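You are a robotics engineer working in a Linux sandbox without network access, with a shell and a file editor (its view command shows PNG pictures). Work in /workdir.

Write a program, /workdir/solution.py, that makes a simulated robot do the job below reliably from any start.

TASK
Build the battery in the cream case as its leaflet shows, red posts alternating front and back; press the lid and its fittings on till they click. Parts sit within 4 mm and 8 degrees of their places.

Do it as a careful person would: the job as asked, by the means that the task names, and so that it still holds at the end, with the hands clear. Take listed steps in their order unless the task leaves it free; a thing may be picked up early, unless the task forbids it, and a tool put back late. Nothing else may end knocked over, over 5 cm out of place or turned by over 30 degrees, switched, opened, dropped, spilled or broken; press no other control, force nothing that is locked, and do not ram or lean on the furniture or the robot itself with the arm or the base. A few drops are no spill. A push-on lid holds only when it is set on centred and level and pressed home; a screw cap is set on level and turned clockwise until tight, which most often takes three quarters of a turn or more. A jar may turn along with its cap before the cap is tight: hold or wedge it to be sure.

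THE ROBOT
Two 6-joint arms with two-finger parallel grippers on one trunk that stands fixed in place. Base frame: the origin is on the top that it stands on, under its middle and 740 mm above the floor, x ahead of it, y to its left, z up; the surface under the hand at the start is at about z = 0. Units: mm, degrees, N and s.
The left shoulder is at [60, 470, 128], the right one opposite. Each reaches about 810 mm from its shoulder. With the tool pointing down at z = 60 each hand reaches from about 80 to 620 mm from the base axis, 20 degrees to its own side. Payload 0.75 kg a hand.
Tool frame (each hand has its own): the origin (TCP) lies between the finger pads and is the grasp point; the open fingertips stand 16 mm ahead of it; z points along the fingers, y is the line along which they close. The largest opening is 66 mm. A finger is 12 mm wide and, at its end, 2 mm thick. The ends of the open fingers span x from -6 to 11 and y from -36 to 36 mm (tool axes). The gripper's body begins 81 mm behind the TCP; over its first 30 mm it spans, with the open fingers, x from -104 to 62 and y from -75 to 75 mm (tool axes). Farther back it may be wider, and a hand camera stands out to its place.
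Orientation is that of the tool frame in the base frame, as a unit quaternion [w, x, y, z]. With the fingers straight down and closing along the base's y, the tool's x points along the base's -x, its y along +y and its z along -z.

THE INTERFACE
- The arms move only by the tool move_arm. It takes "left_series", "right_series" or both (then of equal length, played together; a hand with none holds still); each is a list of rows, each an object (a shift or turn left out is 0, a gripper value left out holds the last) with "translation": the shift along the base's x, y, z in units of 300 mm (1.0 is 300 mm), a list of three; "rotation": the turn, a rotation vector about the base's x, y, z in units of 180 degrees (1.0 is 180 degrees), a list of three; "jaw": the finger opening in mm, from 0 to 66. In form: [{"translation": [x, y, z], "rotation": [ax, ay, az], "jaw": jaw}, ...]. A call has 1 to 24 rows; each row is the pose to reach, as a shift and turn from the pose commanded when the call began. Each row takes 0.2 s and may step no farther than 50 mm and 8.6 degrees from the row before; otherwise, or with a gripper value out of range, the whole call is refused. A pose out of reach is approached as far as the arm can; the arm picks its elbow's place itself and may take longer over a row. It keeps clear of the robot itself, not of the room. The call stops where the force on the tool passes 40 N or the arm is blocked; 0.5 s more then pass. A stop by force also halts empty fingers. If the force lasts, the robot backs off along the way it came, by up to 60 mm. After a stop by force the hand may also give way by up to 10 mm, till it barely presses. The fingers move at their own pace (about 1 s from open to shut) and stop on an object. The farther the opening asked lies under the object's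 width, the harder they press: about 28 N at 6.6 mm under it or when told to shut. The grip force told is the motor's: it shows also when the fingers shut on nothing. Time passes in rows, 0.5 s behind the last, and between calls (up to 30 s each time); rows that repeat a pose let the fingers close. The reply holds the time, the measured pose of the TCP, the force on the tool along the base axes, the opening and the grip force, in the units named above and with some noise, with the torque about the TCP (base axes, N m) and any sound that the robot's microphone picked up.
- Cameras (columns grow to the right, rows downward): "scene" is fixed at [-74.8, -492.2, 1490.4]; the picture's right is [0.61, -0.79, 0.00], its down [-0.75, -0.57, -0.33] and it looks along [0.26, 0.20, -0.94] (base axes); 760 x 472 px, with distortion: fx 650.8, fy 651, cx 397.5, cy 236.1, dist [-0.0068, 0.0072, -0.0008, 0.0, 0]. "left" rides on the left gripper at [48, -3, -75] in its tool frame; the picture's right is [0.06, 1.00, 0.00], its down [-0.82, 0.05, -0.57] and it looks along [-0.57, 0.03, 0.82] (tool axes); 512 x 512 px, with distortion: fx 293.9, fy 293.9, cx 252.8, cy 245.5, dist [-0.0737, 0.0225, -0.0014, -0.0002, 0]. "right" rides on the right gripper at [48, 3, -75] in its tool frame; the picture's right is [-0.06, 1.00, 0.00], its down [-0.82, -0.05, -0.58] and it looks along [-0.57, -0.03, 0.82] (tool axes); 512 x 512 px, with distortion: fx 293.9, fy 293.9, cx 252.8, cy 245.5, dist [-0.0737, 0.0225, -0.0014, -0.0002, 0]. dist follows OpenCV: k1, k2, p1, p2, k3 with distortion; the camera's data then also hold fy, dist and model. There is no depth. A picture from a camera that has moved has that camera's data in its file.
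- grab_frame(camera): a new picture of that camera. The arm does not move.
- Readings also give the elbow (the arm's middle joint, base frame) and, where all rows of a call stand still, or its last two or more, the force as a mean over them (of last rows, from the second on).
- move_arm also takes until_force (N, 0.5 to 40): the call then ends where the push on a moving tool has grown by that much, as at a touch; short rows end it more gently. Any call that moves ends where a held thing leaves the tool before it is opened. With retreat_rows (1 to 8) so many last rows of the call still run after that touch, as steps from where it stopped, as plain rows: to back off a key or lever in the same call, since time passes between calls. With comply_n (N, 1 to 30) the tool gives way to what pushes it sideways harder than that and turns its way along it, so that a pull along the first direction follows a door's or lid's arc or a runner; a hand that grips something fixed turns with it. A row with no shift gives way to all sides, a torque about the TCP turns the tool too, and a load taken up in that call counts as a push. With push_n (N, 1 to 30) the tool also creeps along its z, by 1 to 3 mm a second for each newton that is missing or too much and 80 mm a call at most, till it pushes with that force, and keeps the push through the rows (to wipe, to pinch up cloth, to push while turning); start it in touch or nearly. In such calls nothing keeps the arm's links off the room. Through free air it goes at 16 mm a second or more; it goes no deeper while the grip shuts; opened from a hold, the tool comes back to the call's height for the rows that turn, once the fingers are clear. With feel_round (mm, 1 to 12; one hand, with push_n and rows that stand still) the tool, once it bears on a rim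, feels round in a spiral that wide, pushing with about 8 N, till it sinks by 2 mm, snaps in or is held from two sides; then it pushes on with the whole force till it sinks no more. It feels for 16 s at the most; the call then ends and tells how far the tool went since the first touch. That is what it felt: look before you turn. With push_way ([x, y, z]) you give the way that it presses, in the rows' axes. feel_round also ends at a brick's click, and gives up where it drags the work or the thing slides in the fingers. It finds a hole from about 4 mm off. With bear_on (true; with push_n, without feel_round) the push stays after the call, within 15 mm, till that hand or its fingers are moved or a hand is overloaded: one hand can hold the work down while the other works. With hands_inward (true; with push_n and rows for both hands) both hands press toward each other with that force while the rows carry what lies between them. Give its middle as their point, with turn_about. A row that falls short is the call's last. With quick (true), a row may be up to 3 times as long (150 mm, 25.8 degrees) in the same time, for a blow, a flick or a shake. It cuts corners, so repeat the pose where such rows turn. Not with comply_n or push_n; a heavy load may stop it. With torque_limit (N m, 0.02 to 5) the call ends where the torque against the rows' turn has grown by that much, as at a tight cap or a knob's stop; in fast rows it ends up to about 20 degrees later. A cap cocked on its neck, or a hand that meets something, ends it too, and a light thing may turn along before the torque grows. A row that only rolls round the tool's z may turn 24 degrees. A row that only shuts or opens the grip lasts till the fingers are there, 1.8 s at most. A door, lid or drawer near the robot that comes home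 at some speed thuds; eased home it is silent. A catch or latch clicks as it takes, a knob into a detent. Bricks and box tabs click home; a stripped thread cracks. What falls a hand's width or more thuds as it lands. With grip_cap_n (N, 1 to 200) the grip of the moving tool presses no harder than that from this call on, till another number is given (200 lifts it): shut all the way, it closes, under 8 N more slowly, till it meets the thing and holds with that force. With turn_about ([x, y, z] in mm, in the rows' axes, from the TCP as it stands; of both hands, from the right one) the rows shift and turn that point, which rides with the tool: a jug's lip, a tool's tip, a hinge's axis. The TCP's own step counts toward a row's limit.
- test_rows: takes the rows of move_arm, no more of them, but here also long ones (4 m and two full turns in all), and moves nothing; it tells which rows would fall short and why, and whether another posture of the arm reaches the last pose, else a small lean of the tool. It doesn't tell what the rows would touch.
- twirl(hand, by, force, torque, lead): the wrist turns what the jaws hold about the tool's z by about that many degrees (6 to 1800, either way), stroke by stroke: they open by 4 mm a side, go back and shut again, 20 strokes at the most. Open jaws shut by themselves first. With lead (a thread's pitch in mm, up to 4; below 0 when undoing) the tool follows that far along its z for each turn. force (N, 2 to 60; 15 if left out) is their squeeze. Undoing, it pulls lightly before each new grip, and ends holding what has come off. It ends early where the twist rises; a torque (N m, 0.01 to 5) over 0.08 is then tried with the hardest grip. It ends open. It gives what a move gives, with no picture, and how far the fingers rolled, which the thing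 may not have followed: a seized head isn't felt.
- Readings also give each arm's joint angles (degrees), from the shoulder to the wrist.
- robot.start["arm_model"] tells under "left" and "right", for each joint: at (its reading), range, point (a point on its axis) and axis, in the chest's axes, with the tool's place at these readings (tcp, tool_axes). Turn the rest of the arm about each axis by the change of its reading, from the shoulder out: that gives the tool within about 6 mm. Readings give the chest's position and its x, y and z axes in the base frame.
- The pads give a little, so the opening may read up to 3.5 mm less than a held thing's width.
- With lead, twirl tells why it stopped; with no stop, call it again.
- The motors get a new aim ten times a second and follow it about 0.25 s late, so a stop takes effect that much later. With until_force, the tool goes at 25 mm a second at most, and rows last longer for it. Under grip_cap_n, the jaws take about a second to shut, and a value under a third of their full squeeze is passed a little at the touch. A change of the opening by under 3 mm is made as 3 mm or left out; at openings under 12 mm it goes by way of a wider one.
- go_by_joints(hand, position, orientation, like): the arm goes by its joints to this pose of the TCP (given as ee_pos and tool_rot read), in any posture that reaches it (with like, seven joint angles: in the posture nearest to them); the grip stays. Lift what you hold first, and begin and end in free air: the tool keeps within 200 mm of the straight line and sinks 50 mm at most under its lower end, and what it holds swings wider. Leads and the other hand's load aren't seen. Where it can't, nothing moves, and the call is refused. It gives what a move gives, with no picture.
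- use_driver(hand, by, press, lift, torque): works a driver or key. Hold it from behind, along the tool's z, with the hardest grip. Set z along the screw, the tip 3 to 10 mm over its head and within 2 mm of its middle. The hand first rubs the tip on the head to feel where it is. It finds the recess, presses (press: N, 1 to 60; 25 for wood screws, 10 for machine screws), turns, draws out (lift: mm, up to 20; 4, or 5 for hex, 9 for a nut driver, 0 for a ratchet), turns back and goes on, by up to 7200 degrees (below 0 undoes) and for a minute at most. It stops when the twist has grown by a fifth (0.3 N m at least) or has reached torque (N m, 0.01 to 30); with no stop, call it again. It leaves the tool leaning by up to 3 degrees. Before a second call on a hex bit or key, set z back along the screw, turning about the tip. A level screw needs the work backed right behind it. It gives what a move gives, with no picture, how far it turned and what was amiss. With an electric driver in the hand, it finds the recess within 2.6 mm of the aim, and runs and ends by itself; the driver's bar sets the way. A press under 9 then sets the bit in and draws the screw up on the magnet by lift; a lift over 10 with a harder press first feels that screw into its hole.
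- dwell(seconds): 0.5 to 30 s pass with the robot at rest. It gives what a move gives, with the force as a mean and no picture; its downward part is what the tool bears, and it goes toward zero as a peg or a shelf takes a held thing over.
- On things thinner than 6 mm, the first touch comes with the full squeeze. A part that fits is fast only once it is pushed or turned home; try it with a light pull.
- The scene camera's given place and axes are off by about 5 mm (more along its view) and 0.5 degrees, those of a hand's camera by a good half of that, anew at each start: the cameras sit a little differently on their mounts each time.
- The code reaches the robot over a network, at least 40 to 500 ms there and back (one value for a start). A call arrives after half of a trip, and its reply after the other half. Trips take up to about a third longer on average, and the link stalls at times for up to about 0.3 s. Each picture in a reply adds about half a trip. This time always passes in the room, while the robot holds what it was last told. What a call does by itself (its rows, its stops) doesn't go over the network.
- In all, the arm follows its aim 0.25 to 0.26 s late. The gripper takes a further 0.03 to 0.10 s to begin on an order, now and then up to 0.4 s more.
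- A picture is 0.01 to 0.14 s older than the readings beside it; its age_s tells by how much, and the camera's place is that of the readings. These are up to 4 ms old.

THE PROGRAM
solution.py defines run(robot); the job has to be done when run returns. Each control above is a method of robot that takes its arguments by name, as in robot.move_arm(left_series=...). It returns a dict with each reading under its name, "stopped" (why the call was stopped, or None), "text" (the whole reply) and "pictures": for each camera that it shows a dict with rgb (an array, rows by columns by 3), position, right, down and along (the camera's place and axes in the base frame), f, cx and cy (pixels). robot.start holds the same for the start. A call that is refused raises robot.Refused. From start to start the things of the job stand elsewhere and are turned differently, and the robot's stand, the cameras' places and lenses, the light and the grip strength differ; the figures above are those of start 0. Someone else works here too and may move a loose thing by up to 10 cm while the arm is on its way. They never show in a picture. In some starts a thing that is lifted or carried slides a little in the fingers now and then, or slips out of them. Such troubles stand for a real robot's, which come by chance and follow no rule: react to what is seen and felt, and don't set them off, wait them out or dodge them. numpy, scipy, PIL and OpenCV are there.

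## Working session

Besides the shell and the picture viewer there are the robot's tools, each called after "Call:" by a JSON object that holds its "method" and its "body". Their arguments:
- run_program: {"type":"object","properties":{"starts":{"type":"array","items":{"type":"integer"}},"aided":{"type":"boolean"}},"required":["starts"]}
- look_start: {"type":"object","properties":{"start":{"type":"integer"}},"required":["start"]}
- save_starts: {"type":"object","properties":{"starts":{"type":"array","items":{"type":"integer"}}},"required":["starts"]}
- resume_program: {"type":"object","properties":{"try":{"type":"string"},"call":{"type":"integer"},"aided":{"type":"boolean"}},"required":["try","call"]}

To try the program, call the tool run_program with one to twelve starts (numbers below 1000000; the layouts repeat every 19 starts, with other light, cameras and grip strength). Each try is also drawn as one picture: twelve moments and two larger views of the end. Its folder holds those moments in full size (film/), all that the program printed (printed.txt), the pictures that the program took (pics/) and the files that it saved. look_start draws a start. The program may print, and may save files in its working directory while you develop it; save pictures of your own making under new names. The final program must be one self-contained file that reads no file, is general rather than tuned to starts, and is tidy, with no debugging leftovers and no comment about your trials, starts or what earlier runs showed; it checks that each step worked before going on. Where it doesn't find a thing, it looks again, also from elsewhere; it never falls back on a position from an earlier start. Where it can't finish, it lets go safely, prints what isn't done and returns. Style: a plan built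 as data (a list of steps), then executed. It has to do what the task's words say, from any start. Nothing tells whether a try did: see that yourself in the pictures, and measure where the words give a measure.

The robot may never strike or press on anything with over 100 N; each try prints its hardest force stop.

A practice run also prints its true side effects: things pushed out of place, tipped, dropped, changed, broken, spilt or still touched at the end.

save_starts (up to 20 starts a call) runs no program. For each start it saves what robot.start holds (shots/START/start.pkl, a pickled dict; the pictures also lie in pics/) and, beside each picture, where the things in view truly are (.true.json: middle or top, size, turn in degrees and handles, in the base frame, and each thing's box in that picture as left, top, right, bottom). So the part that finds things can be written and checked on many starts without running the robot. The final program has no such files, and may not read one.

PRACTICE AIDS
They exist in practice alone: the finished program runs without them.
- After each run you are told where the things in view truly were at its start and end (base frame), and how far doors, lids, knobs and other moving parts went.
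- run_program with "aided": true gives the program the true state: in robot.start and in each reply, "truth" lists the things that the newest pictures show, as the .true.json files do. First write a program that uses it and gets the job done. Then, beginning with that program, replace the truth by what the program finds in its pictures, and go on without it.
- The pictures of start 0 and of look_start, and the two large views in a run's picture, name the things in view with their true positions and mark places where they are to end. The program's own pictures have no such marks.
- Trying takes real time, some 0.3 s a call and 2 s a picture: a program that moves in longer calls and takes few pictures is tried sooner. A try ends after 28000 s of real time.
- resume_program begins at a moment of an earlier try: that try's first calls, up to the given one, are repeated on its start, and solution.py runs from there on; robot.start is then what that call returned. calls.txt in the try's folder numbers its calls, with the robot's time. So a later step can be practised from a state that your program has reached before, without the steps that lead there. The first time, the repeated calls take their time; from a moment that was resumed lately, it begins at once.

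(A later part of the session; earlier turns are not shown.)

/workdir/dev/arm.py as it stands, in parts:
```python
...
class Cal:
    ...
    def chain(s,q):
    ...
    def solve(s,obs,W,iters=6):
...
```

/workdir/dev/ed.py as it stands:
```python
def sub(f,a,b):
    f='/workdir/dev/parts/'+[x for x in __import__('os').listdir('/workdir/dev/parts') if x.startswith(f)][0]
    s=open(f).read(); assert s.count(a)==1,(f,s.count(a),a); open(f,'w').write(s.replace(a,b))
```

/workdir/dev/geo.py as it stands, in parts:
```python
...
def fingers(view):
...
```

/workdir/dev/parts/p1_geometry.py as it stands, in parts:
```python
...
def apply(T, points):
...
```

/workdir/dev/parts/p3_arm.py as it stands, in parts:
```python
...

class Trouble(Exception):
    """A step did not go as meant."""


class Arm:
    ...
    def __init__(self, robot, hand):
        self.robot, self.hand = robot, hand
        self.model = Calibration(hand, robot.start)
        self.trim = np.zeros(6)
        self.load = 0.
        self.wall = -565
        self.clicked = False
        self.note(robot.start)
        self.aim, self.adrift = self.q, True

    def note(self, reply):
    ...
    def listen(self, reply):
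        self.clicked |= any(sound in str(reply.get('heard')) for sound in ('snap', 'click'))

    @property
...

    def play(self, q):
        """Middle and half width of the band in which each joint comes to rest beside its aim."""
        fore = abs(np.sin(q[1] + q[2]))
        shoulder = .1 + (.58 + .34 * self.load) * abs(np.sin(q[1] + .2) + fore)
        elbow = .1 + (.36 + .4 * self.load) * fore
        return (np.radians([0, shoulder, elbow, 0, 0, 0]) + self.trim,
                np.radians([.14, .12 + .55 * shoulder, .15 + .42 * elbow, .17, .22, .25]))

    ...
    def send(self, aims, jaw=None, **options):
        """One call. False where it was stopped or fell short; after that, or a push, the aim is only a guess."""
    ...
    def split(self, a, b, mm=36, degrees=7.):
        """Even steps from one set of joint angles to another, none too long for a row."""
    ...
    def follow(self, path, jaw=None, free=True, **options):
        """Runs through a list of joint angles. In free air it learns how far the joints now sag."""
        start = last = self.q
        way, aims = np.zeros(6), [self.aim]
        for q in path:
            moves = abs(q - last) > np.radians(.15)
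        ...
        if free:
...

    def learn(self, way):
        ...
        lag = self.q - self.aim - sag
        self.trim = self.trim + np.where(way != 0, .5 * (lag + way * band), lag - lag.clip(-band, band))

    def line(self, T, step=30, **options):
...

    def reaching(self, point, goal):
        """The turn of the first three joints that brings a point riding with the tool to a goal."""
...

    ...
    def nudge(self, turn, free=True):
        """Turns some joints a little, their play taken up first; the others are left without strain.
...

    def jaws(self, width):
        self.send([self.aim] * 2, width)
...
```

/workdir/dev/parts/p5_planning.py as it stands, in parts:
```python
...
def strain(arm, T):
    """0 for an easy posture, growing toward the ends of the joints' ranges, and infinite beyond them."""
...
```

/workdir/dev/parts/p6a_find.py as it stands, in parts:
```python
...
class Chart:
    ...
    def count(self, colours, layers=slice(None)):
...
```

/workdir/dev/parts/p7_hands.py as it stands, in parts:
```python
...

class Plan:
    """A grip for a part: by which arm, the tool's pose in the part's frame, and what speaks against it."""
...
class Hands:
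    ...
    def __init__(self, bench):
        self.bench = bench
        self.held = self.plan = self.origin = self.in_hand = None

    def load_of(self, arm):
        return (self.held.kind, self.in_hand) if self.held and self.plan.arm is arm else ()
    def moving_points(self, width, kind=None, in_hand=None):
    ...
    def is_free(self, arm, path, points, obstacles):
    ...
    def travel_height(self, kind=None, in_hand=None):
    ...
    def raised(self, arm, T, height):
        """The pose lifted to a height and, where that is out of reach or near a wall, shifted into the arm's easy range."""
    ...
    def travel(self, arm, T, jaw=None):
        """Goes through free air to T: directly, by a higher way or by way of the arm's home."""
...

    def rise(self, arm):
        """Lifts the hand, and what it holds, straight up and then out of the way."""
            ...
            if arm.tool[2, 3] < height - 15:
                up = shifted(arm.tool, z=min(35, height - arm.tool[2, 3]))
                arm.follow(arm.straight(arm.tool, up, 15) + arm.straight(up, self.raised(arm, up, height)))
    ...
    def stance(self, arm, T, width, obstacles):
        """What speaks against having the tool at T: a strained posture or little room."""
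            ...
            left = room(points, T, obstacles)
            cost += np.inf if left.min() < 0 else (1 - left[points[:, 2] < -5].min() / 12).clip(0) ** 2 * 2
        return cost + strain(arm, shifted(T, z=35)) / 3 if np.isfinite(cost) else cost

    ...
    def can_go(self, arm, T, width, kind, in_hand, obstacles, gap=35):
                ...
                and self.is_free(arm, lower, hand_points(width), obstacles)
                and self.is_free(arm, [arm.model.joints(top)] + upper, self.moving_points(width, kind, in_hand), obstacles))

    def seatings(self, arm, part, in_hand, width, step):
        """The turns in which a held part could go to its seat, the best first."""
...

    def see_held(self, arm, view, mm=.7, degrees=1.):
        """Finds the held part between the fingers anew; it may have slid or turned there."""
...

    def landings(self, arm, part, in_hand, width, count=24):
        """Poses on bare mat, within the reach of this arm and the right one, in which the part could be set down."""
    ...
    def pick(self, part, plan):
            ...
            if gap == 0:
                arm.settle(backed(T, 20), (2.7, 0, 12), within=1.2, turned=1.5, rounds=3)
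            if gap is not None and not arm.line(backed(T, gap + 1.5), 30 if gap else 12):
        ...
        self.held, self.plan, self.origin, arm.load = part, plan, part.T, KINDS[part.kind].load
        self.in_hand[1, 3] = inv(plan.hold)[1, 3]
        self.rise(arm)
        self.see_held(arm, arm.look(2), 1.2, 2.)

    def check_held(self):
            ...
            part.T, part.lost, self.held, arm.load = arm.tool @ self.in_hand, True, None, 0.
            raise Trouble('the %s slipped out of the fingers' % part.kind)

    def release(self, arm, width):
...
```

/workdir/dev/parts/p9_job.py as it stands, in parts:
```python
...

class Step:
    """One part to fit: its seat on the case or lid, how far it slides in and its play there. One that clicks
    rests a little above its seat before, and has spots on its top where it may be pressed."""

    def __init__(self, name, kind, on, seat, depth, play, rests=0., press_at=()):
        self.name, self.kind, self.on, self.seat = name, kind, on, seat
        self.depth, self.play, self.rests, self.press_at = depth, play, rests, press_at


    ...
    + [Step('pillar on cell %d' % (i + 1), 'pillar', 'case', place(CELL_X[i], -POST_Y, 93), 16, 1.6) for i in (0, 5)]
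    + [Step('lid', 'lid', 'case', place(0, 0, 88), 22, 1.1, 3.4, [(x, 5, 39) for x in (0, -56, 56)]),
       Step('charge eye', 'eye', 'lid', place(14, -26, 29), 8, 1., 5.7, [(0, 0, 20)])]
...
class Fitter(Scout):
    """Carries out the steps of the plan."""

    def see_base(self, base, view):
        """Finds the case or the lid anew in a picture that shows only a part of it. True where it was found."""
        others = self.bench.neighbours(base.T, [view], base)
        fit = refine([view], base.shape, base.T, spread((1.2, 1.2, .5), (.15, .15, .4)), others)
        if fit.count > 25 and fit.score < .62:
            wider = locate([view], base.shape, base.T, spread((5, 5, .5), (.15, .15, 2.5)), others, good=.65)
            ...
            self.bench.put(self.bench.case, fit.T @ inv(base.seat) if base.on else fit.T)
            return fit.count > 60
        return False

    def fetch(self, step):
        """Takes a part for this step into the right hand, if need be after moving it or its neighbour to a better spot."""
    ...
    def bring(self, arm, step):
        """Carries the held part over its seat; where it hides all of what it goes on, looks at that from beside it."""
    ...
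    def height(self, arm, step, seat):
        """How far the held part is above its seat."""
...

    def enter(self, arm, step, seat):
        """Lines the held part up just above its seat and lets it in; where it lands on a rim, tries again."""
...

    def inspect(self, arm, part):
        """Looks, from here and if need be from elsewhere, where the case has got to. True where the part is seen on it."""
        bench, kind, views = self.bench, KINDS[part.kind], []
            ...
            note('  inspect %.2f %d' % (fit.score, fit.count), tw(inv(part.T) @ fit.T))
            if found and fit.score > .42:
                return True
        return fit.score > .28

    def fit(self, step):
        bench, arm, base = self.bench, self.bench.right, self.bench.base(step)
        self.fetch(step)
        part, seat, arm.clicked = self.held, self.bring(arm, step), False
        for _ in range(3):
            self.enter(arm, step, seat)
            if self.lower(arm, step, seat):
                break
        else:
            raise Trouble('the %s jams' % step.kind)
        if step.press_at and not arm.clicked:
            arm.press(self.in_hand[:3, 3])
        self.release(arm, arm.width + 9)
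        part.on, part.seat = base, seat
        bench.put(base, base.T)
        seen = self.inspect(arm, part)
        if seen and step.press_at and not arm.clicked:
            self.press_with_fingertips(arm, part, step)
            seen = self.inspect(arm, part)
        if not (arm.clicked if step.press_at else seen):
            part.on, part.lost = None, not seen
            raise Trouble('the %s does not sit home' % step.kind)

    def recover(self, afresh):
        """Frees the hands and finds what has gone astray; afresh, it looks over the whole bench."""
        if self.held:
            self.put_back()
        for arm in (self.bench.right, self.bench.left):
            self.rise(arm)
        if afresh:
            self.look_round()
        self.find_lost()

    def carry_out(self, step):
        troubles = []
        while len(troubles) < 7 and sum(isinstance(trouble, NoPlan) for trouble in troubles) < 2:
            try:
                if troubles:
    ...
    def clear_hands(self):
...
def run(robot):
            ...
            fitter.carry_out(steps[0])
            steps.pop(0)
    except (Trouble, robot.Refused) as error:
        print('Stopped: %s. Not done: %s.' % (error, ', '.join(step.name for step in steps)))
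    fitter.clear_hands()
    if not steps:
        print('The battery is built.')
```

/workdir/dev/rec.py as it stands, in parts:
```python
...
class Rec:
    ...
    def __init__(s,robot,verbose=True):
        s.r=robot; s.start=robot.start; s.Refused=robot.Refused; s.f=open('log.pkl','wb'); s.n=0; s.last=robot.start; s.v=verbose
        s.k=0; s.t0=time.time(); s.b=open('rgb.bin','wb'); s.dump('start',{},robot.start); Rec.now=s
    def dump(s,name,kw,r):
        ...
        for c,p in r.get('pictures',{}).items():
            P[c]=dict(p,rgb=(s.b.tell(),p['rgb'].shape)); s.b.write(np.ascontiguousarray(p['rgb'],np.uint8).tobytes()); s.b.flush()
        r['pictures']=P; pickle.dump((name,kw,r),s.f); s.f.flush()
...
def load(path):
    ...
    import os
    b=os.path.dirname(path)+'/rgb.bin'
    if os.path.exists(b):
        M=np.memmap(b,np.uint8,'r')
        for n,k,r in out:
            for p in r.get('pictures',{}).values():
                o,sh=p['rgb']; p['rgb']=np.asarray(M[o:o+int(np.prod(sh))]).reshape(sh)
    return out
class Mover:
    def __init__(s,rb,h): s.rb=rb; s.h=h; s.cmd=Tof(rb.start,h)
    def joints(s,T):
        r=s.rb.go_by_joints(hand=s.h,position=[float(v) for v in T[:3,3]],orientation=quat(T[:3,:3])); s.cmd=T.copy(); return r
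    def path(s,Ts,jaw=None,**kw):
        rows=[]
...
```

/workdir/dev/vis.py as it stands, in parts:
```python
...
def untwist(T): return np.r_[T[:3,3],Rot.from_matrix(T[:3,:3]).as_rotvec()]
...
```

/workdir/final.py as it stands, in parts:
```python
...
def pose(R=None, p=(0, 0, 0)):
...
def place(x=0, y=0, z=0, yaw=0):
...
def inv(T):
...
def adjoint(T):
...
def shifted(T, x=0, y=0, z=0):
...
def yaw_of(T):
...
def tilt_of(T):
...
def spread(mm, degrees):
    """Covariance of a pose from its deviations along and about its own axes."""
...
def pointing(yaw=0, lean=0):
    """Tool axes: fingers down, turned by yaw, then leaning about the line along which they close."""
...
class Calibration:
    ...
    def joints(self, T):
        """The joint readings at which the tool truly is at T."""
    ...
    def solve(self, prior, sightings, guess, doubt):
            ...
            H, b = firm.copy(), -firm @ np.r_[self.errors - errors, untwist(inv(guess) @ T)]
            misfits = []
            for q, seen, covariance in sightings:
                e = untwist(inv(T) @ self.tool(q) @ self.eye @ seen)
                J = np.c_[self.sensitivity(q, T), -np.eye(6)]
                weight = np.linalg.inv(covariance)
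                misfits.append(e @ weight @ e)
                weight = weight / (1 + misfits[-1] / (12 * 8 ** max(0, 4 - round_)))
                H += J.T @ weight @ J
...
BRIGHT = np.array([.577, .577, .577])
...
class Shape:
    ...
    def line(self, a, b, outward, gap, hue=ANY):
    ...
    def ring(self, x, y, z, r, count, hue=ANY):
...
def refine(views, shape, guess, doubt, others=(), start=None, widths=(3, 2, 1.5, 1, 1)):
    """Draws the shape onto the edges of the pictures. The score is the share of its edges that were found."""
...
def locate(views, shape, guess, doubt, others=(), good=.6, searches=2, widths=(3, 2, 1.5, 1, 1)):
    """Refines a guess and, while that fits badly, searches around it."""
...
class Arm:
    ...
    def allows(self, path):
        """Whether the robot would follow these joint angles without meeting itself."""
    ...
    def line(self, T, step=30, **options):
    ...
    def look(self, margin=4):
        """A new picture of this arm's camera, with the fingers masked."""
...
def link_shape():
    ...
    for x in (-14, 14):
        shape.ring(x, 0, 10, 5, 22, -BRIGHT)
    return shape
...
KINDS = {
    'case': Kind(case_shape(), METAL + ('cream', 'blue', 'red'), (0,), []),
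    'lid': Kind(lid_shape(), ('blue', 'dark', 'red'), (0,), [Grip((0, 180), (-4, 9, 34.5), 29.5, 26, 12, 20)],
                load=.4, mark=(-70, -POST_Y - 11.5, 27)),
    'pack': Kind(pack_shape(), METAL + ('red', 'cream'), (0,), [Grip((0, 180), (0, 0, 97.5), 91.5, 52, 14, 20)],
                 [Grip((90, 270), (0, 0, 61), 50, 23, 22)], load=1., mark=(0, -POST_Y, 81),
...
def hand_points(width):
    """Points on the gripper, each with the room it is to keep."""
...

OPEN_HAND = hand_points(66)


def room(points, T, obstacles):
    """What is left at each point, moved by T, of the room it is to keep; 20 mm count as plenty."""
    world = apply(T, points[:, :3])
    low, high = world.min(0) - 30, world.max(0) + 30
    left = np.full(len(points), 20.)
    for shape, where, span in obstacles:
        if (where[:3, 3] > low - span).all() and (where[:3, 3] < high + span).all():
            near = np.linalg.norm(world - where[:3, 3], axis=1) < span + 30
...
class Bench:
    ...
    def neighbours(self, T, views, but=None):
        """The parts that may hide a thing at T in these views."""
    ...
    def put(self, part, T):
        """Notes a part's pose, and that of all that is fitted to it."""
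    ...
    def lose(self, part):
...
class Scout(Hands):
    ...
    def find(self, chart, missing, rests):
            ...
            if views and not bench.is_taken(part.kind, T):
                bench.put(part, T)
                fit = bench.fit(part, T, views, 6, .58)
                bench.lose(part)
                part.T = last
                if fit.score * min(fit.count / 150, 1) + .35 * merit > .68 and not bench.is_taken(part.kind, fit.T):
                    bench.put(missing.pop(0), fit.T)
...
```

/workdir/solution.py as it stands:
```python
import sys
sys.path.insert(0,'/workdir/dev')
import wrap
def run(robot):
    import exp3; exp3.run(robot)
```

```bash
cd /workdir/dev; python3 st.py 019; cat > k1.py <<'E'
import sys,glob
from rec import load
for d in sorted(glob.glob('/workdir/runs/%s_start*'%sys.argv[1])):
    try: L=load(d+'/log.pkl')
    except Exception as e: continue
    print(d[-8:],[(i,r['heard']) for i,(n,k,r) in enumerate(L) if r.get('heard')])
E
python3 k1.py 019; grep -h TROUBLE ../runs/019*/notes.txt | cut -c1-120
```

```text
pack iters [0, 1, 2, 2, 2, 2, 2, 2, 2, 3, 3, 3, 3, 3, 3, 3, 3, 3, 4, 4, 4, 4, 4, 4, 4, 5, 5, 5, 5, 6, 6, 6, 6, 6, 7, 7, 8, 8, 9, 9, 11, 13, 17, 21, 23, 32, 45, 48] t 73 hits 47 miss [[-0.16, -0.7]]
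    lowered |xy| [0.9 1.7 2.6] z [-0.6  0.1  0.5  1.3]
link iters [0, 1, 2, 2, 2, 2, 2, 2, 2, 2, 2, 2, 2, 2, 2, 2, 2, 2, 3, 3, 3, 3, 4, 4, 4, 4, 4, 4, 4, 5, 5, 5, 6, 6, 9] t 37 hits 37 miss []
    lowered |xy| [1.  2.5 3.1] z [-1.  -0.   2.7  4.3]
pillar iters [1, 2, 2, 2, 2, 4, 4, 4, 5, 5, 6, 13] t 40 hits 12 miss [[0.92, 0.68]]
    lowered |xy| [1.  1.5 1.5] z [-0.9 -0.   0.7  0.8]
lid iters [2, 3, 4, 4, 4, 7] t 48 hits 6 miss []
    lowered |xy| [0.6 1.1 1.2] z [0.9 1.5 3.4 4.1]
charge iters [3, 3, 3, 4, 4, 5] t 43 hits 6 miss []
    lowered |xy| [0.2 0.2 0.2] z [3.1 5.  5.6 5.7]
vent iters [2, 2, 2, 2, 3, 4, 4, 5, 6, 6, 8, 9] t 54 hits 13 miss []
    lowered |xy| [0.7 1.5 2.4] z [-0.6 -0.   4.6  5.2]
cap iters [2, 2, 2, 3, 3, 4, 4, 5, 7, 7, 7, 10] t 50 hits 12 miss []
    lowered |xy| [0.9 2.1 2.3] z [-2.3 -0.2  0.9  1.3]
9_start0 [(483, 'thud'), (688, 'snap'), (721, 'snap'), (761, 'snap'), (804, 'snap'), (866, 'snap'), (902, 'snap')]
9_start1 [(843, 'snap'), (878, 'snap'), (910, 'snap'), (941, 'snap'), (975, 'snap'), (1012, 'snap')]
_start12 [(796, 'snap'), (828, 'snap'), (866, 'snap'), (903, 'snap'), (940, 'snap'), (979, 'snap')]
_start14 []
9_start3 [(844, 'snap'), (879, 'snap'), (927, 'snap'), (928, 'pop'), (995, 'snap'), (1024, 'snap'), (1055, 'snap')]
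9_start4 [(1016, 'snap'), (1065, 'snap'), (1094, 'snap'), (1144, 'snap'), (1186, 'snap'), (1227, 'snap')]
9_start6 []
9_start7 [(742, 'snap'), (777, 'snap'), (830, 'snap'), (967, 'snap'), (1018, 'snap'), (1049, 'snap')]
 483  735 TROUBLE link from cell 5 to 6 the link slipped out of the fingers
 814 1194 TROUBLE red cap the red cap is not where it was
 397  624 TROUBLE pack in cell 4 the pack does not go in
 452  692 TROUBLE pack in cell 4 the pack does not go in
 694 1033 TROUBLE link from cell 4 to 5 the link is not where it was
 298  343 TROUBLE pack in cell 5 the pack does not go in
 320  369 TROUBLE pack in cell 5 the pack slipped out of the fingers
 255  326 TROUBLE pack in cell 3 the case is not where it was
 348  430 TROUBLE pack in cell 3 the pack does not go in
 402  480 TROUBLE pack in cell 3 the pack does not go in
 463  552 TROUBLE pack in cell 3 the pack does not go in
 493  589 TROUBLE pack in cell 3 the pack is not where it was
 714  855 TROUBLE pack in cell 6 no pack can be gripped where it lies
 794  919 TROUBLE pack in cell 6 no pack can be gripped where it lies
 500  732 TROUBLE link from cell 5 to 6 the link cannot be seated as it is held
 555  793 TROUBLE link from cell 5 to 6 the link jams
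 756 1064 TROUBLE lid the lid is not where it was
 280  368 TROUBLE pack in cell 5 the pack slipped out of the fingers
 333  418 TROUBLE pack in cell 5 the pack does not go in
 357  447 TROUBLE pack in cell 5 the pack slipped out of the fingers
 417  504 TROUBLE pack in cell 5 the pack does not go in
 475  562 TROUBLE pack in cell 5 the pack does not go in
 366  483 TROUBLE pack in cell 4 the pack does not go in
 594  753 TROUBLE link from cell 4 to 5 the right arm cannot get down to the link
 596  758 TROUBLE link from cell 4 to 5 the right arm cannot get down to the link
 598  764 TROUBLE link from cell 4 to 5 the right arm cannot get down to the link
 600  770 TROUBLE link from cell 4 to 5 the right arm cannot get down to the link
 602  776 TROUBLE link from cell 4 to 5 the right arm cannot get down to the link
 604  782 TROUBLE link from cell 4 to 5 the right arm cannot get down to the link
 606  788 TROUBLE link from cell 4 to 5 the right arm cannot get down to the link
 175  238 TROUBLE pack in cell 1 the pack does not go in
 835 1065 TROUBLE vent strip at the - end no strip can be gripped where it lies
```

```bash
cd /workdir/dev; cp -r parts parts_v19; cat > e1.py <<'E'
from ed import sub
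import re
s=open('rec.py').read()
s=s.replace("s.b=open('rgb.bin','wb');","s.c=0; s.b=open('rgb00.bin','wb');")
s=s.replace("            P[c]=dict(p,rgb=(s.b.tell(),p['rgb'].shape));","            if s.b.tell()>32e6: s.c+=1; s.b=open('rgb%02d.bin'%s.c,'wb')\n            P[c]=dict(p,rgb=(s.c,s.b.tell(),p['rgb'].shape));")
a=s.index("    b=os.path.dirname(path)"); b=s.index("    return out\nclass Mover")
s=s[:a]+'''    M={}
    for n,k,r in out:
        for p in r.get('pictures',{}).values():
            if len(p['rgb'])==3:
                c,o,sh=p['rgb']; b=os.path.dirname(path)+'/rgb%02d.bin'%c
                if os.path.exists(b):
                    if c not in M: M[c]=np.memmap(b,np.uint8,'r')
                    p['rgb']=np.asarray(M[c][o:o+int(np.prod(sh))]).reshape(sh)
'''+s[b:]
open('rec.py','w').write(s)

sub('p3','''class Trouble(Exception):''','''LIGHT = np.array([1, 0, 0, 1, 1, 1], bool)  # the joints that bear little weight
SHAKE = np.radians([.6, -.6, .5, -.5, .4, -.4, .3, -.3, .2, -.2, 0])


class Trouble(Exception):''')
sub('p3','''        self.trim = np.zeros(6)
        self.load = 0.
        self.wall = -565
        self.clicked = False
''','''        self.trim, self.shaken = np.zeros(6), np.zeros(6, bool)
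        self.load = 0.
        self.wall = -565
        self.clicks = 0
''')
sub('p3','''        self.clicked |= any(sound in str(reply.get('heard')) for sound in ('snap', 'click'))
''','''        """Counts the catches that were heard to take, less those that let go again."""
        heard = str(reply.get('heard'))
        self.clicks += heard.count('snap') + heard.count('click') - heard.count('pop')
''')
sub('p3','''        return (np.radians([0, shoulder, elbow, 0, 0, 0]) + self.trim,
''','''        roll, pitch = -self.levers(q, (0, 0, 0))[2, 3:5] / HAND_LENGTH * np.add((.45, .2), .72 * self.load)
        return (np.radians([.05, shoulder, elbow, roll - .03, pitch - .08, 0]) + self.trim,
''')
sub('p3','''    def play(self, q):''','''    def levers(self, q, point):
        """How a point that rides with the tool shifts, and how the tool turns, with each joint."""
        tool, frames = self.model.chain(q)
        axes = np.array([F[:3, k] for F, k in zip(frames, AXES)])
        return np.c_[np.cross(axes, apply(tool, point) - np.array(frames)[:6, :3, 3]), axes].T

    def play(self, q):''')
sub('p3','''        way, aims = np.zeros(6), [self.aim]
''','''        way, aims, self.shaken = np.zeros(6), [self.aim], np.zeros(6, bool)
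''')
sub('p3','''        self.trim = self.trim + np.where(way != 0, .5 * (lag + way * band), lag - lag.clip(-band, band))
''','''        self.trim = self.trim + ~LIGHT * np.where(way != 0, .5 * (lag + way * band), lag - lag.clip(-band, band))
''')
s=open('parts/p3_arm.py').read()
a=s.index("    def reaching(self"); b=s.index("    def jaws(self")
s=s[:a]+'''    def nudge(self, turn, free=True, shake=False):
        """Turns some joints a little, their play taken up first; the others are left without strain.
        Those to shake swing about their aim, ever less, and so come to rest right on it."""
        sag, band = self.play(self.q)
        way, pull = np.sign(turn), self.aim + sag - self.q
        pull = np.where(way == 0, pull.clip(-.5 * band, .5 * band), way * np.maximum(pull * way, .9 * band))
        aim = self.q - sag + np.where(shake, 0, pull) + turn
        done = self.send(self.split(self.aim, aim, 10) + [aim + swing * shake for swing in SHAKE if np.any(shake)])
        if free and not done:
            raise Trouble('the %s hand has met something' % self.hand)
        if free:
            self.learn(way * (np.arange(6) == 2))

    def sink(self, point, mm):
        """Lowers a point that rides with the tool by the shoulder alone."""
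        self.nudge(-np.eye(6)[1] * mm / self.levers(self.q, point)[2, 1], free=False)

    def correct(self, T, point, above=0., within=1., span=30., finely=False):
        """One correction toward a pose, judged at a point that rides with the tool and a span around it. With above,
        the point is to stay that much higher, where the shoulder alone can lower it. True where none was needed.
        Elbow and forearm make no small turns well, so the wrist makes up for them."""
        self.trim = self.trim + .7 * self.shaken * (self.q - self.aim - self.play(self.q)[0])
        low = self.q.copy()
        for _ in range(3):
            tool, J = self.model.tool(low), self.levers(low, point)
            miss = np.r_[apply(T, point) - apply(tool, point), untwist(T @ inv(tool))[3:]]
            low[1] += miss[2] / J[2, 1]
        if np.linalg.norm(miss[:3]) > 30 or np.linalg.norm(miss[3:]) > .3:
            raise Trouble('the %s hand is far from where it should be' % self.hand)
        turn, shake = np.zeros(6), LIGHT & finely & (not self.shaken.any())
        if np.linalg.norm(miss * (1, 1, 0, 0, 0, span)) > within or np.degrees(np.linalg.norm(miss[3:5])) > 1.5 or shake.any():
            used = abs(np.linalg.solve(J, miss)) >= np.radians([0, 0, .8 * np.cos(low[3]) ** 2, .5, 0, 0])
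            weights = np.array([1, 1, 1, 10, 10, 100])
            turn[used] = np.linalg.lstsq(weights[:, None] * J[:, used], weights * miss, rcond=None)[0]
            matters = abs(turn) * np.linalg.norm(J.T * (1, 1, 1, 40, 40, span), axis=1) > .4 * within
            shake |= LIGHT & finely & matters
            turn[LIGHT & ~matters & ~shake] = 0
        turn[1] += low[1] - self.q[1] + above / J[2, 1]
        if abs(turn[1] * J[2, 1]) < .8 + min(.25 * above, 2):
            turn[1] = 0
        if turn.any():
            self.shaken = shake if shake.any() else self.shaken & (turn == 0)
            self.nudge(turn, shake=shake)
        return not turn.any()

    def settle(self, T, point=(0, 0, 0), within=1.2, rounds=4):
        return any(self.correct(T, point, 0, within) for _ in range(rounds))

    def press(self, point):
        """Pushes straight down ever harder, each joint by its share so that the tool does not tilt, till
        something clicks; then eases off."""
        aim, felt, clicks = self.q - self.play(self.q)[0], 0, self.clicks
        for force in (12, 19, 25, 29, 32, 35):
            aim = aim - SOFTNESS * self.levers(self.q, point)[2] / 1000 * np.clip(force - felt, 0, 12)
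            tool = self.tool #dev
            done = self.send(self.split(self.aim, aim, 8) + [aim])
            felt = self.reply[self.hand + '_wrist_force'][2]
            note('   press', force, self.reply[self.hand + '_wrist_force'], tw(inv(tool) @ self.tool), self.clicks)
            if self.clicks > clicks or not done:
                break
        self.send(self.split(self.aim, .4 * self.aim + .6 * (self.q - self.play(self.q)[0])))

'''+s[b:]
open('parts/p3_arm.py','w').write(s)
E
python3 e1.py; cat parts/p6a*
```

```text
# ---------------------------------------------------------------- finding things in pictures

def level_grid(x0, x1, y0, y1, z, cell):
    """Points of a level plane; rows run along y, columns along x."""
    x, y = np.meshgrid(np.arange(x0, x1, cell), np.arange(y0, y1, cell))
    return np.stack([x, y, 0 * x + z], -1).astype(np.float32)


def rim_template(yaw, scale, cell):
    half = int(104 / cell)
    x, y, _ = np.moveaxis(level_grid(-half * cell, (half + 1) * cell, -half * cell, (half + 1) * cell, 0, cell) @ rz(np.radians(yaw)), -1, 0) / scale
    across = np.minimum(abs(abs(x)[..., None] - (0, 28, 56, 84)).min(2), abs(abs(y) - 39.5))
    outside = np.maximum(abs(x) - 84, abs(y) - 39.5).clip(0)
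    lines = np.exp(-.5 * (np.maximum(across, outside) / 3) ** 2)
    near = outside < 8
    lines = (lines - lines[near].mean()) * near
    return (lines / abs(lines).sum()).astype(np.float32)


def find_case(view, cell=2.5):
    """The open case in one picture, by the bright lines of its rim; either end may be taken for +."""
    x, y, _ = view.on_level([(253, 140)], 92)[0]
    grid = level_grid(x - 260, x + 260, y - 260, y + 260, 92, cell)
    pixels = view.pixels(grid)
    white = np.log(sample(cv2.GaussianBlur(view.rgb.min(2), (0, 0), .8), pixels) + 20)
    ridges = cv2.morphologyEx(white, cv2.MORPH_TOPHAT, cv2.getStructuringElement(cv2.MORPH_ELLIPSE, (5, 5)))
    ridges = (ridges / (ridges + .15) * view.shows(pixels)).astype(np.float32)
    peaks = []
    for yaw in range(0, 180, 4):
        for scale in (.95, 1, 1.05):
            match = cv2.filter2D(ridges, -1, rim_template(yaw, scale, cell), borderType=cv2.BORDER_CONSTANT)
            peaks.append((match.max(), match.argmax(), yaw, scale))
    best, tried = Fit(np.eye(4), None, 0, 0), []
    doubt = carried(spread((2.5, 2.5, 6), (3, 3, 1.5)), place(z=92))
    for _, index, yaw, scale in sorted(peaks, reverse=True):
        rim = view.T[:3, 3] + (grid.reshape(-1, 3)[index] - view.T[:3, 3]) / scale
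        if best.score > .7 or len(tried) == 4:
            break
        if all(np.linalg.norm(rim - other) > 14 for other in tried):
            tried.append(rim)
            fit = locate([view], KINDS['case'].shape, place(*rim - (0, 0, 92), yaw), doubt, good=.72)
            for fit in [fit] + [refine([view], KINDS['case'].shape, fit.T @ place(x), doubt) for x in (-28, 28)]:
                best = fit if fit.evidence > best.evidence and fit.count > 150 else best
    return best


def sight_case(view, guess):
    """The open case near a guess or anywhere else in the picture. A fit that is off by one cell also looks fair."""
    shape, doubt = KINDS['case'].shape, carried(spread(3, 1.2), place(z=92))
    fit = locate([view], shape, guess, doubt, good=.7, searches=1)
    fit = max([fit] + [refine([view], shape, fit.T @ place(x), doubt) for x in (-28, 28)], key=lambda fit: fit.evidence)
    if fit.score < .78:
        fit = max(fit, find_case(view), key=lambda fit: fit.evidence)
    return fit if fit.T[:3, 0] @ guess[:3, 0] > 0 else Fit(fit.T @ place(yaw=180), fit.covariance, fit.score, fit.count)


def label_side(views, T):
    """Above 0 where the case's blue label and red + are on the side -y of T, below 0 where they are on the other."""
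    def patch(xs, zs):
        return np.array([(x, -40.8, z) for x in xs for z in zs])
    patches = patch(range(-40, 41, 5), (24, 30, 36, 57)), patch((-76, -62), (60, 74)), patch(range(-40, 41, 10), (64, 84))
    evidence = 0
    for way, face in ((1, T), (-1, T @ place(yaw=180))):
        found = []
        for view in views:
            eye, pixels = apply(inv(face), view.T[:3, 3]), [view.pixels(apply(face, points)) for points in patches]
            if -eye[1] - 41 > .2 * np.linalg.norm(eye) and view.shows(np.vstack(pixels)).all():
                label, plus, plain = (np.log(sample(view.rgb, at) + 10).mean(0) for at in pixels)
                found.append((label - plain) @ BLUE + (plus - plain) @ RED)
        if found:
            evidence += way * (max(found) - .18)
    return evidence


# Each colour as its lead in green and in blue over the mat's, in logarithms of the camera's values.
SHADES = {'mat': [(0, 0)], 'wood': [(-.05, -.5), (-.03, -.25)], 'cream': [(-.04, -.045)], 'lead': [(-.065, .055)], 'dark': [],
          'red': [(-.46, -.72), (-.3, -.42)], 'yellow': [(.3, -.85), (.17, -.55)], 'blue': [(-.11, .62), (-.1, .42)],
          'green': [(.3, .13), (.19, .08)]}
COLOURS = list(SHADES)


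def chroma(view):
    logs = np.log(cv2.GaussianBlur(view.rgb.astype(np.float32), (0, 0), 1.) + 4)
    return logs @ np.float32([GREEN, BLUE, BRIGHT * .577]).T


def mat_colour(views):
    """The commonest colour of the bench, in the pictures of one camera."""
    grid, found = level_grid(100, 500, -560, 400, 0, 8).reshape(-1, 3), []
    for view in views:
        pixels = view.pixels(grid)
        found.append(sample(chroma(view), pixels)[view.shows(pixels), :2])
    counts, green, blue = np.histogram2d(*np.vstack(found).T, bins=120, range=((-.3, .3), (-.3, .3)))
    i, j = np.unravel_index(cv2.GaussianBlur(counts, (0, 0), 2).argmax(), counts.shape)
    return np.array([green[i], blue[j]]) + .0025


def colour_labels(view, mat):
    """The index in COLOURS of each pixel; one more than the last where the fingers are."""
    values = chroma(view) - np.float32([*mat, 0])
    shades = [(index, shade) for index, name in enumerate(COLOURS) for shade in SHADES[name]]
    nearest = np.argmin([(values[..., 0] - g) ** 2 + (values[..., 1] - b) ** 2 for _, (g, b) in shades], 0)
    labels = np.uint8([index for index, _ in shades])[nearest]
    light = values[..., 2]
    usual = np.percentile(light[view.masked == 0], 65)
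    labels[(light < usual - 1.25) & np.isin(labels, [COLOURS.index(name) for name in ('mat', 'cream', 'lead')])] = COLOURS.index('dark')
    labels[view.masked > 0] = len(COLOURS)
    return labels


class Chart:
    """For each cell of the space over the bench, how many pictures show which colour along a ray through it.
    A cell within a part shows that part's colour from everywhere; one through which the mat is seen is empty."""

    CELL, LAYER = 2., 6.

    def __init__(self, views, mats, x0=-40, x1=640, y0=-760, y1=420):
        self.views, self.origin = views, np.array([x0, y0, self.LAYER / 2])
        blocks = level_grid(x0 + 1.5 * self.CELL, x1, y0 + 1.5 * self.CELL, y1, 0, 4 * self.CELL)
        self.votes = np.zeros((19, 4 * blocks.shape[0], 4 * blocks.shape[1], len(COLOURS)), np.uint8)
        self.floor = level_grid(x0, x0 + self.CELL * self.votes.shape[2], y0, y0 + self.CELL * self.votes.shape[1], 0, self.CELL)
        one_hot = np.eye(len(COLOURS) + 1, len(COLOURS), dtype=np.uint8)
        for view in views:
            if view.labels is None:
                view.labels = colour_labels(view, mats[view.hand])
            near = np.linalg.norm(blocks - view.T[:3, 3], axis=2) < 540
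            left, top, wide, high = cv2.boundingRect(near.astype(np.uint8))
            window = blocks[top:top + high, left:left + wide]
            for layer, votes in enumerate(self.votes if wide else ()):
                pixels = view.pixels(window + (0, 0, (layer + .5) * self.LAYER)).clip(-500, 1000).astype(np.float32)
                seen = cv2.remap(view.labels, cv2.resize(pixels, None, fx=4, fy=4), None, cv2.INTER_NEAREST, borderValue=len(COLOURS))
                votes[4 * top:4 * (top + high), 4 * left:4 * (left + wide)] += one_hot.take(seen, 0)

    def count(self, colours, layers=slice(None)):
        return sum(self.votes[layers, ..., COLOURS.index(name)] for name in colours)

    def share(self, colours):
        """How surely each cell is filled with one of these colours, from 0 to 1."""
        pro, ground = self.count(colours).astype(np.float32), self.count(('mat', 'wood'))
        return pro / (.7 * pro + 1.2 * ground + .3 * self.count(COLOURS) + .4)

    def cells(self, x, y, z):
        return tuple(np.round((value - origin) / step).astype(int).clip(0, size - 1) for value, origin, step, size
                     in zip((z, y, x), self.origin[::-1], (self.LAYER, self.CELL, self.CELL), self.votes.shape))

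    def covered(self, things, margin):
        """The floor's cells under these things, or within a margin of them."""
        mask = np.zeros(self.floor.shape[:2], bool)
        for shape, T, span in things:
            near = np.linalg.norm(self.floor - T[:3, 3], axis=2) < span + margin
            mask[near] |= shape.distance(apply(inv(T), self.floor[near] + (0, 0, 10))) < margin
        return mask

    def candidates(self, kind, rest, free):
        """The poses on the free floor, best first, in which a part resting so would fill cells of its colours,
        with others around."""
        rng, span = np.random.default_rng(0), np.abs(apply(rest, kind.points)).max(0) + 14
        points = rng.uniform(-1, 1, (9000, 3)) * span
        points[:, 2] = (abs(points[:, 2]) // self.LAYER + .5) * self.LAYER
        points = points[(points[:, 2] > rest[2, 3] * (rest[2, 2] > .9)) & (points[:, 2] < 112)]
        depth = kind.shape.distance(apply(inv(rest), points))
        inside, around = points[(depth < -1) & (depth > -9)], points[(depth > 3) & (depth < 11)]
        share, red = self.share(kind.colours) * free, self.share(('red',))

        def merit(spots, samples):
            def mean(volume, points):
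                c, s = np.cos(np.radians(spots[:, 2:])), np.sin(np.radians(spots[:, 2:]))
                x, y, z = points.T
                return volume[self.cells(spots[:, :1] + c * x - s * y, spots[:, 1:2] + s * x + c * y, z)].mean(1)
            mark = 0 if kind.mark is None else .4 * (mean(red, apply(rest, kind.mark + np.outer((-5, 0, 5), (1, 0, 0)))) - .5)
            return mean(share, inside[:samples]) - mean(share, around[:samples]) + mark

        stride = 1 + int(span[:2].max() / 45)
        level = share[self.cells(0, 0, apply(rest, kind.middle)[2])[0]]
        rows, columns = np.nonzero(((level > .45) & (cv2.blur(level, (int(span[:2].max() * 1.2),) * 2) < level - .12))[::stride, ::stride])
        seeds = np.c_[columns, rows] * stride * self.CELL + self.origin[:2]
        period = 1 if kind.round and rest[2, 2] ** 2 > .9 else 360 // len(kind.turns) if rest[2, 2] > .9 else 360
        yaws = np.arange(0, period, 9)
        scores = np.array([merit(np.c_[seeds, np.full(len(seeds), yaw)], 60) for yaw in yaws])
        while True:
            scores[:, ~free[rows * stride, columns * stride]] = -1
            if not scores.size or scores.max() < .2:
                return
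            turn, seed = np.unravel_index(scores.argmax(), scores.shape)
            first = spot = np.r_[seeds[seed], yaws[turn]]
            for scatter in (1, 1, .5, .25):
                spots = spot + rng.standard_normal((120, 3)) * scatter * (2 * stride, 2 * stride, 8 * (period > 1))
                values = merit(spots, 400)
                spot = spots[np.argsort(-values)[:5]].mean(0)
            yield values.max(), place(spot[0], spot[1], 0, spot[2]) @ rest
            for x, y, yaw in (first, spot):
                alike = abs((yaws - yaw + period / 2) % period - period / 2) < 30
                scores[np.ix_(alike, np.hypot(*(seeds - (x, y)).T) < .55 * span[:2].min())] = -1

    def best_views(self, kind, T, count=6, within=1500):
        """The nearest pictures that hold most of a part."""
        points = apply(T, kind.points[::3])
        ranks = [np.linalg.norm(view.T[:3, 3] - points.mean(0)) / (view.shows(view.pixels(points)).mean() + .01) ** 2 for view in self.views]
        return [self.views[i] for i in np.argsort(ranks)[:count][::-1] if ranks[i] < within]
```

```bash
cd /workdir/dev; python3 - <<'E'
import glob,collections,numpy as np,pickle
S=collections.defaultdict(list); H=collections.defaultdict(list)
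for f in glob.glob('/workdir/runs/019_start*/notes.txt'):
    for l in open(f):
        w=l.split()
        if len(w)<4: continue
        if w[2]=='STEP': k=w[4]
        if w[2]=='inspect': S[k].append(float(w[3]))
        if w[2]=='see': H[k].append(float(w[3]))
for k in S: print(k,'inspect',np.percentile(S[k],[0,10,50,100]).round(2),'held',np.percentile(H[k],[0,10,50,100]).round(2))
from lab import *
out=pickle.load(open(glob.glob('/workdir/runs/022*/exp.pkl')[0],'rb'))
print(out[4][-1][:400])
E
cat j5.py | head -30
```

```text
pack inspect [0.3  0.38 0.52 0.77] held [0.43 0.56 0.66 0.79]
link inspect [0.73 0.76 0.82 0.92] held [0.54 0.57 0.65 0.76]
pillar inspect [0.41 0.41 0.47 0.64] held [0.33 0.5  0.58 0.76]
lid inspect [0.8  0.81 0.85 0.86] held [0.74 0.75 0.78 0.82]
charge inspect [0.76 0.78 0.8  0.83] held [0.5  0.52 0.66 0.72]
vent inspect [0.73 0.82 0.86 0.89] held [0.64 0.68 0.73 0.85]
red inspect [0.56 0.6  0.76 0.86] held [0.48 0.5  0.54 0.82]
black inspect [0.55 0.57 0.62 0.63] held [0.55 0.56 0.7  0.81]
right hand would fall short: row 9 (row 9: the arm would meet the robot's body; short by 74.0 mm and 0.0 degrees; no clear posture reaches the last pose from here)
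from i2 import *
X={j:[] for j in range(6)}
for s in (0,1,3,4,6,7,12):
    n,F=pickle.load(open('/workdir/runs/019_start%d/ck00.pkl'%s,'rb')); m=F.bench.right.model; rows=[]
    for i,q0,A,q1,w,f in aims('019_start%d'%s):
        tool,fr=m.chain(np.radians(q1))
        if tool[2,3]<150: continue
        load=float(50<w<52.5)
        for j in (0,3,4,5):
            d=A[-1,j]-A[max(-3,-len(A)),j]
            if abs(d)>.6: X[j].append((q1[j]-A[-1,j],np.sign(d),-np.cross(fr[j][:3,AXES[j]],tool[:3,2])[2],-np.cross(fr[j][:3,AXES[j]],tool[:3,0])[2],load,abs(d)))
for j in (0,3,4,5):
    D=np.array(X[j])
    for nm,sel in (('slow',D[:,5]<3),('fast',D[:,5]>=3)):
        E=D[sel]; A=np.c_[np.ones(len(E)),E[:,1],E[:,2],E[:,2]*E[:,4],E[:,3]]; c=np.linalg.lstsq(A,E[:,0],rcond=1e-3)[0]; print(j,nm,len(E),c,'res %.2f'%(E[:,0]-A@c).std())
n,F=pickle.load(open('/workdir/runs/019_start7/ck16.pkl','rb')); B=F.bench; p=B.loose('strip')[0]; print(tw(p.T),tw(B.fixtures[1][1]),[np.round(b) for b in B.fixtures[2][0].boxes])
n,F=pickle.load(open('/workdir/runs/019_start7/ck17.pkl','rb')); B=F.bench; print(tw(B.fixtures[1][1]),[np.round(b) for b in B.fixtures[2][0].boxes])
```

```bash
cd /workdir/dev; cat > e2.py <<'E'
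from ed import sub
sub('p4','''        shape.ring(x, 0, 10, 5, 22, -BRIGHT)''','''        shape.ring(x, 0, 10, 5, 22)''')
sub('p5','''OPEN_HAND = hand_points(66)
''','''OPEN_HAND = hand_points(66)
RAIL = np.array([(x, y, z) for x in (-18, 20) for y in range(-75, 76, 15) for z in (-100, -70)] + [(2.7, -18, 16), (2.7, 18, 16)])


def from_trunk(T):
    """How far the fingers and their rail keep from where the robot surely would not let them go, round its
    shoulders and its mast. Up to 20 mm from there it may refuse too."""
    points = apply(T, RAIL)[:, :2]
    return min(np.hypot(*(points - (x, y)).T).min() - radius for x, y, radius in ((60, -470, 103), (60, 470, 103), (0, 0, 62)))
''')
sub('p7','''            cost += np.inf if left.min() < 0 else (1 - left[points[:, 2] < -5].min() / 12).clip(0) ** 2 * 2
''','''            cost += np.inf if min(left.min(), from_trunk(T)) < 0 else (1 - left[points[:, 2] < -5].min() / 12).clip(0) ** 2 * 2
            cost += max(17 - from_trunk(T), 0) / 5
''')
sub('p7','''                and self.is_free(arm, [arm.model.joints(top)] + upper, self.moving_points(width, kind, in_hand), obstacles))
''','''                and self.is_free(arm, [arm.model.joints(top)] + upper, self.moving_points(width, kind, in_hand), obstacles)
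                and (from_trunk(T) > 20 or arm.allows(arm.split(arm.q, upper[0]) + upper + lower)))
''')
sub('p7','''    def rise(self, arm):''','''    def rise(self, arm, straight=35):''')
sub('p7','''z=min(35, height - arm.tool[2, 3]))''','''z=min(straight, height - arm.tool[2, 3]))''')
s=open('parts/p7_hands.py').read()
a=s.index("    def see_held(self"); b=s.index("    def landings(self")
s=s[:a]+'''    def see_held(self, arm, view, mm=.7, degrees=.8, margin=.06):
        """Finds the held part between the fingers anew; it may have slid or turned there. A new pose has to
        fit the picture better than the known one by the margin."""
        self.check_held()
        shape, guess = self.held.shape, arm.tool @ self.in_hand
        pads = adjoint(inv(self.in_hand) @ pose(p=(2.7, 0, 9)))
        others = self.bench.neighbours(guess, [view], self.held)
        known = refine([view], shape, guess, spread(.03, .03), others, widths=(1,))
        fit = refine([view], shape, guess, pads @ spread(mm, degrees) @ pads.T, others)
        good = max(.5, self.held_score - .12)
        if fit.score < good:
            wider = locate([view], shape, guess, pads @ spread((4, 1, 5), (2, 7, 2)) @ pads.T, others, good + .05)
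            fit = wider if wider.score > fit.score + .08 else fit
        if fit.score > max(.3, known.score + margin):
            note('  held %.2f -> %.2f' % (known.score, fit.score), tw(inv(arm.tool) @ fit.T @ inv(self.in_hand)))
            self.in_hand, self.held_score = inv(arm.tool) @ fit.T, fit.score
        self.held.T = arm.tool @ self.in_hand
        return fit

'''+s[b:]
open('parts/p7_hands.py','w').write(s)
sub('p7','''        self.held = self.plan = self.origin = self.in_hand = None
''','''        self.held = self.plan = self.origin = self.in_hand = None
        self.held_score = 0.
''')
sub('p7','''within=1.2, turned=1.5, rounds=3)''','''1.6, 3)''')
sub('p7','''        self.in_hand[1, 3] = inv(plan.hold)[1, 3]
        self.rise(arm)
        self.see_held(arm, arm.look(2), 1.2, 2.)
''','''        self.in_hand[1, 3], self.held_score = inv(plan.hold)[1, 3], 0.
        self.rise(arm)
        self.see_held(arm, arm.look(2), 1.2, (2, 2 if arm.load else .8, 2), 0)
''')
sub('p7','''            raise Trouble('the %s slipped out of the fingers' % part.kind)''','''            raise Slipped('the %s slipped out of the fingers' % part.kind)''')
sub('p7','''class Plan:''','''class Slipped(Trouble):
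    """The held part has left the fingers."""


class Plan:''')
sub('p8','''                bench.put(part, T)
                fit = bench.fit(part, T, views, 6, .58)
                bench.lose(part)
                part.T = last
''','''                fits = []
                for x in (0, -28, 28, -56, 56) if part.kind == 'case' else (0,):
                    bench.put(part, T @ place(x))
                    fits.append(bench.fit(part, part.T, views, 6, .72 if part.kind == 'case' else .58))
                bench.lose(part)
                fit, part.T = max(fits, key=lambda fit: fit.score), last
''')
sub('p9','''class Step:
    """One part to fit: its seat on the case or lid, how far it slides in and its play there. One that clicks
    rests a little above its seat before, and has spots on its top where it may be pressed."""

    def __init__(self, name, kind, on, seat, depth, play, rests=0., press_at=()):
        self.name, self.kind, self.on, self.seat = name, kind, on, seat
        self.depth, self.play, self.rests, self.press_at = depth, play, rests, press_at
''','''HOVER = 5.5


class Step:
    """One part to fit: its seat on the case or lid, how far it slides in, its play there, and how far above that
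    it is lined up. One that clicks rests a little above its seat before, and has spots on its top to press."""

    def __init__(self, name, kind, on, seat, depth, play, rests=0., press_at=(), hover=HOVER):
        self.name, self.kind, self.on, self.seat = name, kind, on, seat
        self.depth, self.play, self.rests, self.press_at, self.hover = depth, play, rests, press_at, hover
''')
sub('p9','''place(0, 0, 88), 22, 1.1, 3.4, [(x, 5, 39) for x in (0, -56, 56)]),''','''place(0, 0, 88), 4, 1.1, 1.3, [(x, 5, 39) for x in (0, -56, 56)], hover=32),''')
sub('p9','''            return fit.count > 60
''','''            return fit.count > (30 if fit.score > .7 else 60)
''')
sub('p9','''    """Carries out the steps of the plan."""

''','''    """Carries out the steps of the plan."""

    def __init__(self, bench):
        super().__init__(bench)
        self.clicked = []

''')
s=open('parts/p9_job.py').read()
a=s.index("    def enter(self"); b=s.index("    def inspect(self")
s=s[:a]+'''    def line_up(self, arm, step, seat, gap):
        """Brings the held part to that gap above the mouth of its seat, by what the camera shows of both."""
        base, kind = self.bench.base(step), KINDS[step.kind]
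        for attempt in range(8):
            view = arm.look(2)
            f1 = self.see_held(arm, view)
            self.see_base(base, view)
            mouth = base.T @ shifted(seat, z=step.depth)
            note('  see %.2f' % f1.score, tw(inv(mouth) @ self.held.T))
            if arm.reply['right_wrist_force'][2] > 25:
                raise Trouble('something is in the way of the %s' % step.kind)
            if arm.correct(mouth @ inv(self.in_hand), self.in_hand[:3, 3], gap, step.play * (.55 + .06 * attempt),
                           5 if kind.round else .8 * abs(kind.points[:, :2]).max(), gap == step.hover):
                return

    def enter(self, arm, step, seat):
        """Lines the held part up above its seat and lets it in. False where it lands on a rim."""
        if not arm.line(shifted(self.bench.base(step).T @ seat @ inv(self.in_hand), z=step.depth + step.hover + 1.5), 15):
            raise Trouble('something is in the way of the %s' % step.kind)
        for gap in sorted({step.hover, HOVER}, reverse=True):
            self.line_up(arm, step, seat, gap)
        for mm in (6.5 + min(self.height(arm, step, seat) - step.depth, 9), 4):
            arm.sink(self.in_hand[:3, 3], mm)
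            self.check_held()
            note('  sunk %.1f' % (step.depth - self.height(arm, step, seat)), arm.reply['right_wrist_force'])
            if step.depth - self.height(arm, step, seat) > min(3.5, step.depth / 6):
                return True
        return False

    def lower(self, arm, step, seat):
        """Lets the part down into its seat. True where it got there, or as near as it does before it clicks."""
        base = self.bench.base(step)
        for slack in (2.2, 5.5):
            arm.line(shifted(base.T @ seat @ inv(self.in_hand), z=-2), 12, free=False)
            f1 = self.see_held(arm, arm.look(2), 1.5, 1.5)
            note('  lowered %.2f' % f1.score, tw(inv(base.T @ seat) @ self.held.T), arm.reply['right_wrist_force'], arm.reply['stopped'])
            if self.height(arm, step, seat) < step.rests + slack:
                return True
        return False

    def insert(self, arm, step):
        """Brings the held part into its seat and presses it if it is to click; where it sticks, tries a little aside."""
        clicks = arm.clicks
        for aside in ((0, 0), (0, 0), (1, 0), (-1, 0), (0, 1), (0, -1)):
            seat = self.held.seat = self.bring(arm, step)
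            if self.enter(arm, step, shifted(seat, *np.multiply(aside, step.play))) and self.lower(arm, step, seat):
                if step.press_at and arm.clicks <= clicks:
                    arm.press(self.in_hand[:3, 3])
                if not step.press_at or self.height(arm, step, seat) < step.rests + 1.2:
                    return
            if step.press_at and arm.clicks > clicks:
                return
            self.rise(arm, step.depth + step.hover + 15)
        raise Trouble('the %s does not go in' % step.kind)

    def press_with_fingertips(self, arm, part, step):
        """Presses a fitting home from above with the shut fingers."""
        obstacles, tips, clicks = self.bench.obstacles(part), np.array([2.7, 0, 16]), arm.clicks
        for spot in step.press_at:
            point = apply(part.T, spot)
            tools = [pose(R, point - R @ tips) for R in (pointing(yaw_of(part.T) + yaw, lean) for yaw in range(0, 360, 90) for lean in (0, 12, -12))]
            costs = [self.stance(arm, T, 0, obstacles) + (tilt_of(T) - 180) ** 2 / 400 + .1 * abs(arm.model.joints(T)[5] - arm.q[5]) for T in tools]
            if arm.clicks <= clicks and np.isfinite(min(costs)):
                T = tools[np.argmin(costs)]
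                self.travel(arm, self.raised(arm, T, self.travel_height()), 0)
                arm.line(shifted(T, z=step.rests + 6), 15)
                arm.settle(shifted(T, z=step.rests + 6), tips)
                arm.line(shifted(T, z=step.rests - 1), 6, free=False)
                arm.press(tips)
                self.rise(arm)

'''+s[b:]
a=s.index("    def fit(self"); b=s.index("    def recover(self")
s=s[:a]+'''    def fit(self, step):
        """Fits one part, and checks it by eye and, if it is to click, by ear."""
        bench, arm, base = self.bench, self.bench.right, self.bench.base(step)
        self.fetch(step)
        part, clicks, doubt = self.held, arm.clicks, None
        part.seat = None
        try:
            self.insert(arm, step)
            self.release(arm, arm.width + 9)
        except Slipped as error:
            if part.seat is None or np.hypot(*(part.T - base.T @ part.seat)[:2, 3]) > 10:
                raise
            doubt = error
            self.rise(arm)
        part.on = base
        bench.put(base, base.T)
        try:
            seen = self.inspect(arm, part) > (.36 if doubt else .26)
            if seen and step.press_at and arm.clicks <= clicks:
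                self.press_with_fingertips(arm, part, step)
                seen = self.inspect(arm, part) > .26
        except (Trouble, arm.robot.Refused):
            seen = not doubt
        if not (arm.clicks > clicks if step.press_at else seen):
            part.on, part.lost = None, not seen
            raise doubt or Trouble('the %s does not sit home' % step.kind)
        self.clicked += [(part, step)] * bool(step.press_at)

    def secure(self):
        """Where a catch was heard to let go again, presses each fitting once more. True where all are home."""
        arm = self.bench.right
        for part, step in self.clicked:
            if arm.clicks + self.bench.left.clicks < len(self.clicked):
                self.press_with_fingertips(arm, part, step)
        return arm.clicks + self.bench.left.clicks >= len(self.clicked)

'''+s[b:]
open('parts/p9_job.py','w').write(s)
sub('p9','''where the case has got to. True where the part is seen on it."""''','''where the case has got to. Gives how well the part is seen on it."""''')
sub('p9','''            if found and fit.score > .42:
                return True
        return fit.score > .28
''','''            if found and fit.score > .42:
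                break
        return fit.score
''')
sub('p9','''            steps.pop(0)
    except (Trouble, robot.Refused) as error:
        print('Stopped: %s. Not done: %s.' % (error, ', '.join(step.name for step in steps)))
    fitter.clear_hands()
    if not steps:
        print('The battery is built.')
''','''            steps.pop(0)
        print('The battery is built.' if fitter.secure() else 'Not done: a fitting has come loose again.')
    except (Trouble, robot.Refused) as error:
        print('Stopped: %s. Not done: %s.' % (error, ', '.join(step.name for step in steps) or 'pressing a loose fitting home'))
    fitter.clear_hands()
''')
E
python3 e2.py; grep -n "clicked\|\.radius(\|reaching" parts/*.py | cut -c1-140; python3 build.py keep; python3 -m pyflakes /workdir/final.py; python3 build.py dev
```

```text
parts/p9_job.py:39:        self.clicked = []
parts/p9_job.py:214:        self.clicked += [(part, step)] * bool(step.press_at)
parts/p9_job.py:219:        for part, step in self.clicked:
parts/p9_job.py:220:            if arm.clicks + self.bench.left.clicks < len(self.clicked):
parts/p9_job.py:222:        return arm.clicks + self.bench.left.clicks >= len(self.clicked)
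1980 lines
python3.13: No module named pyflakes
```

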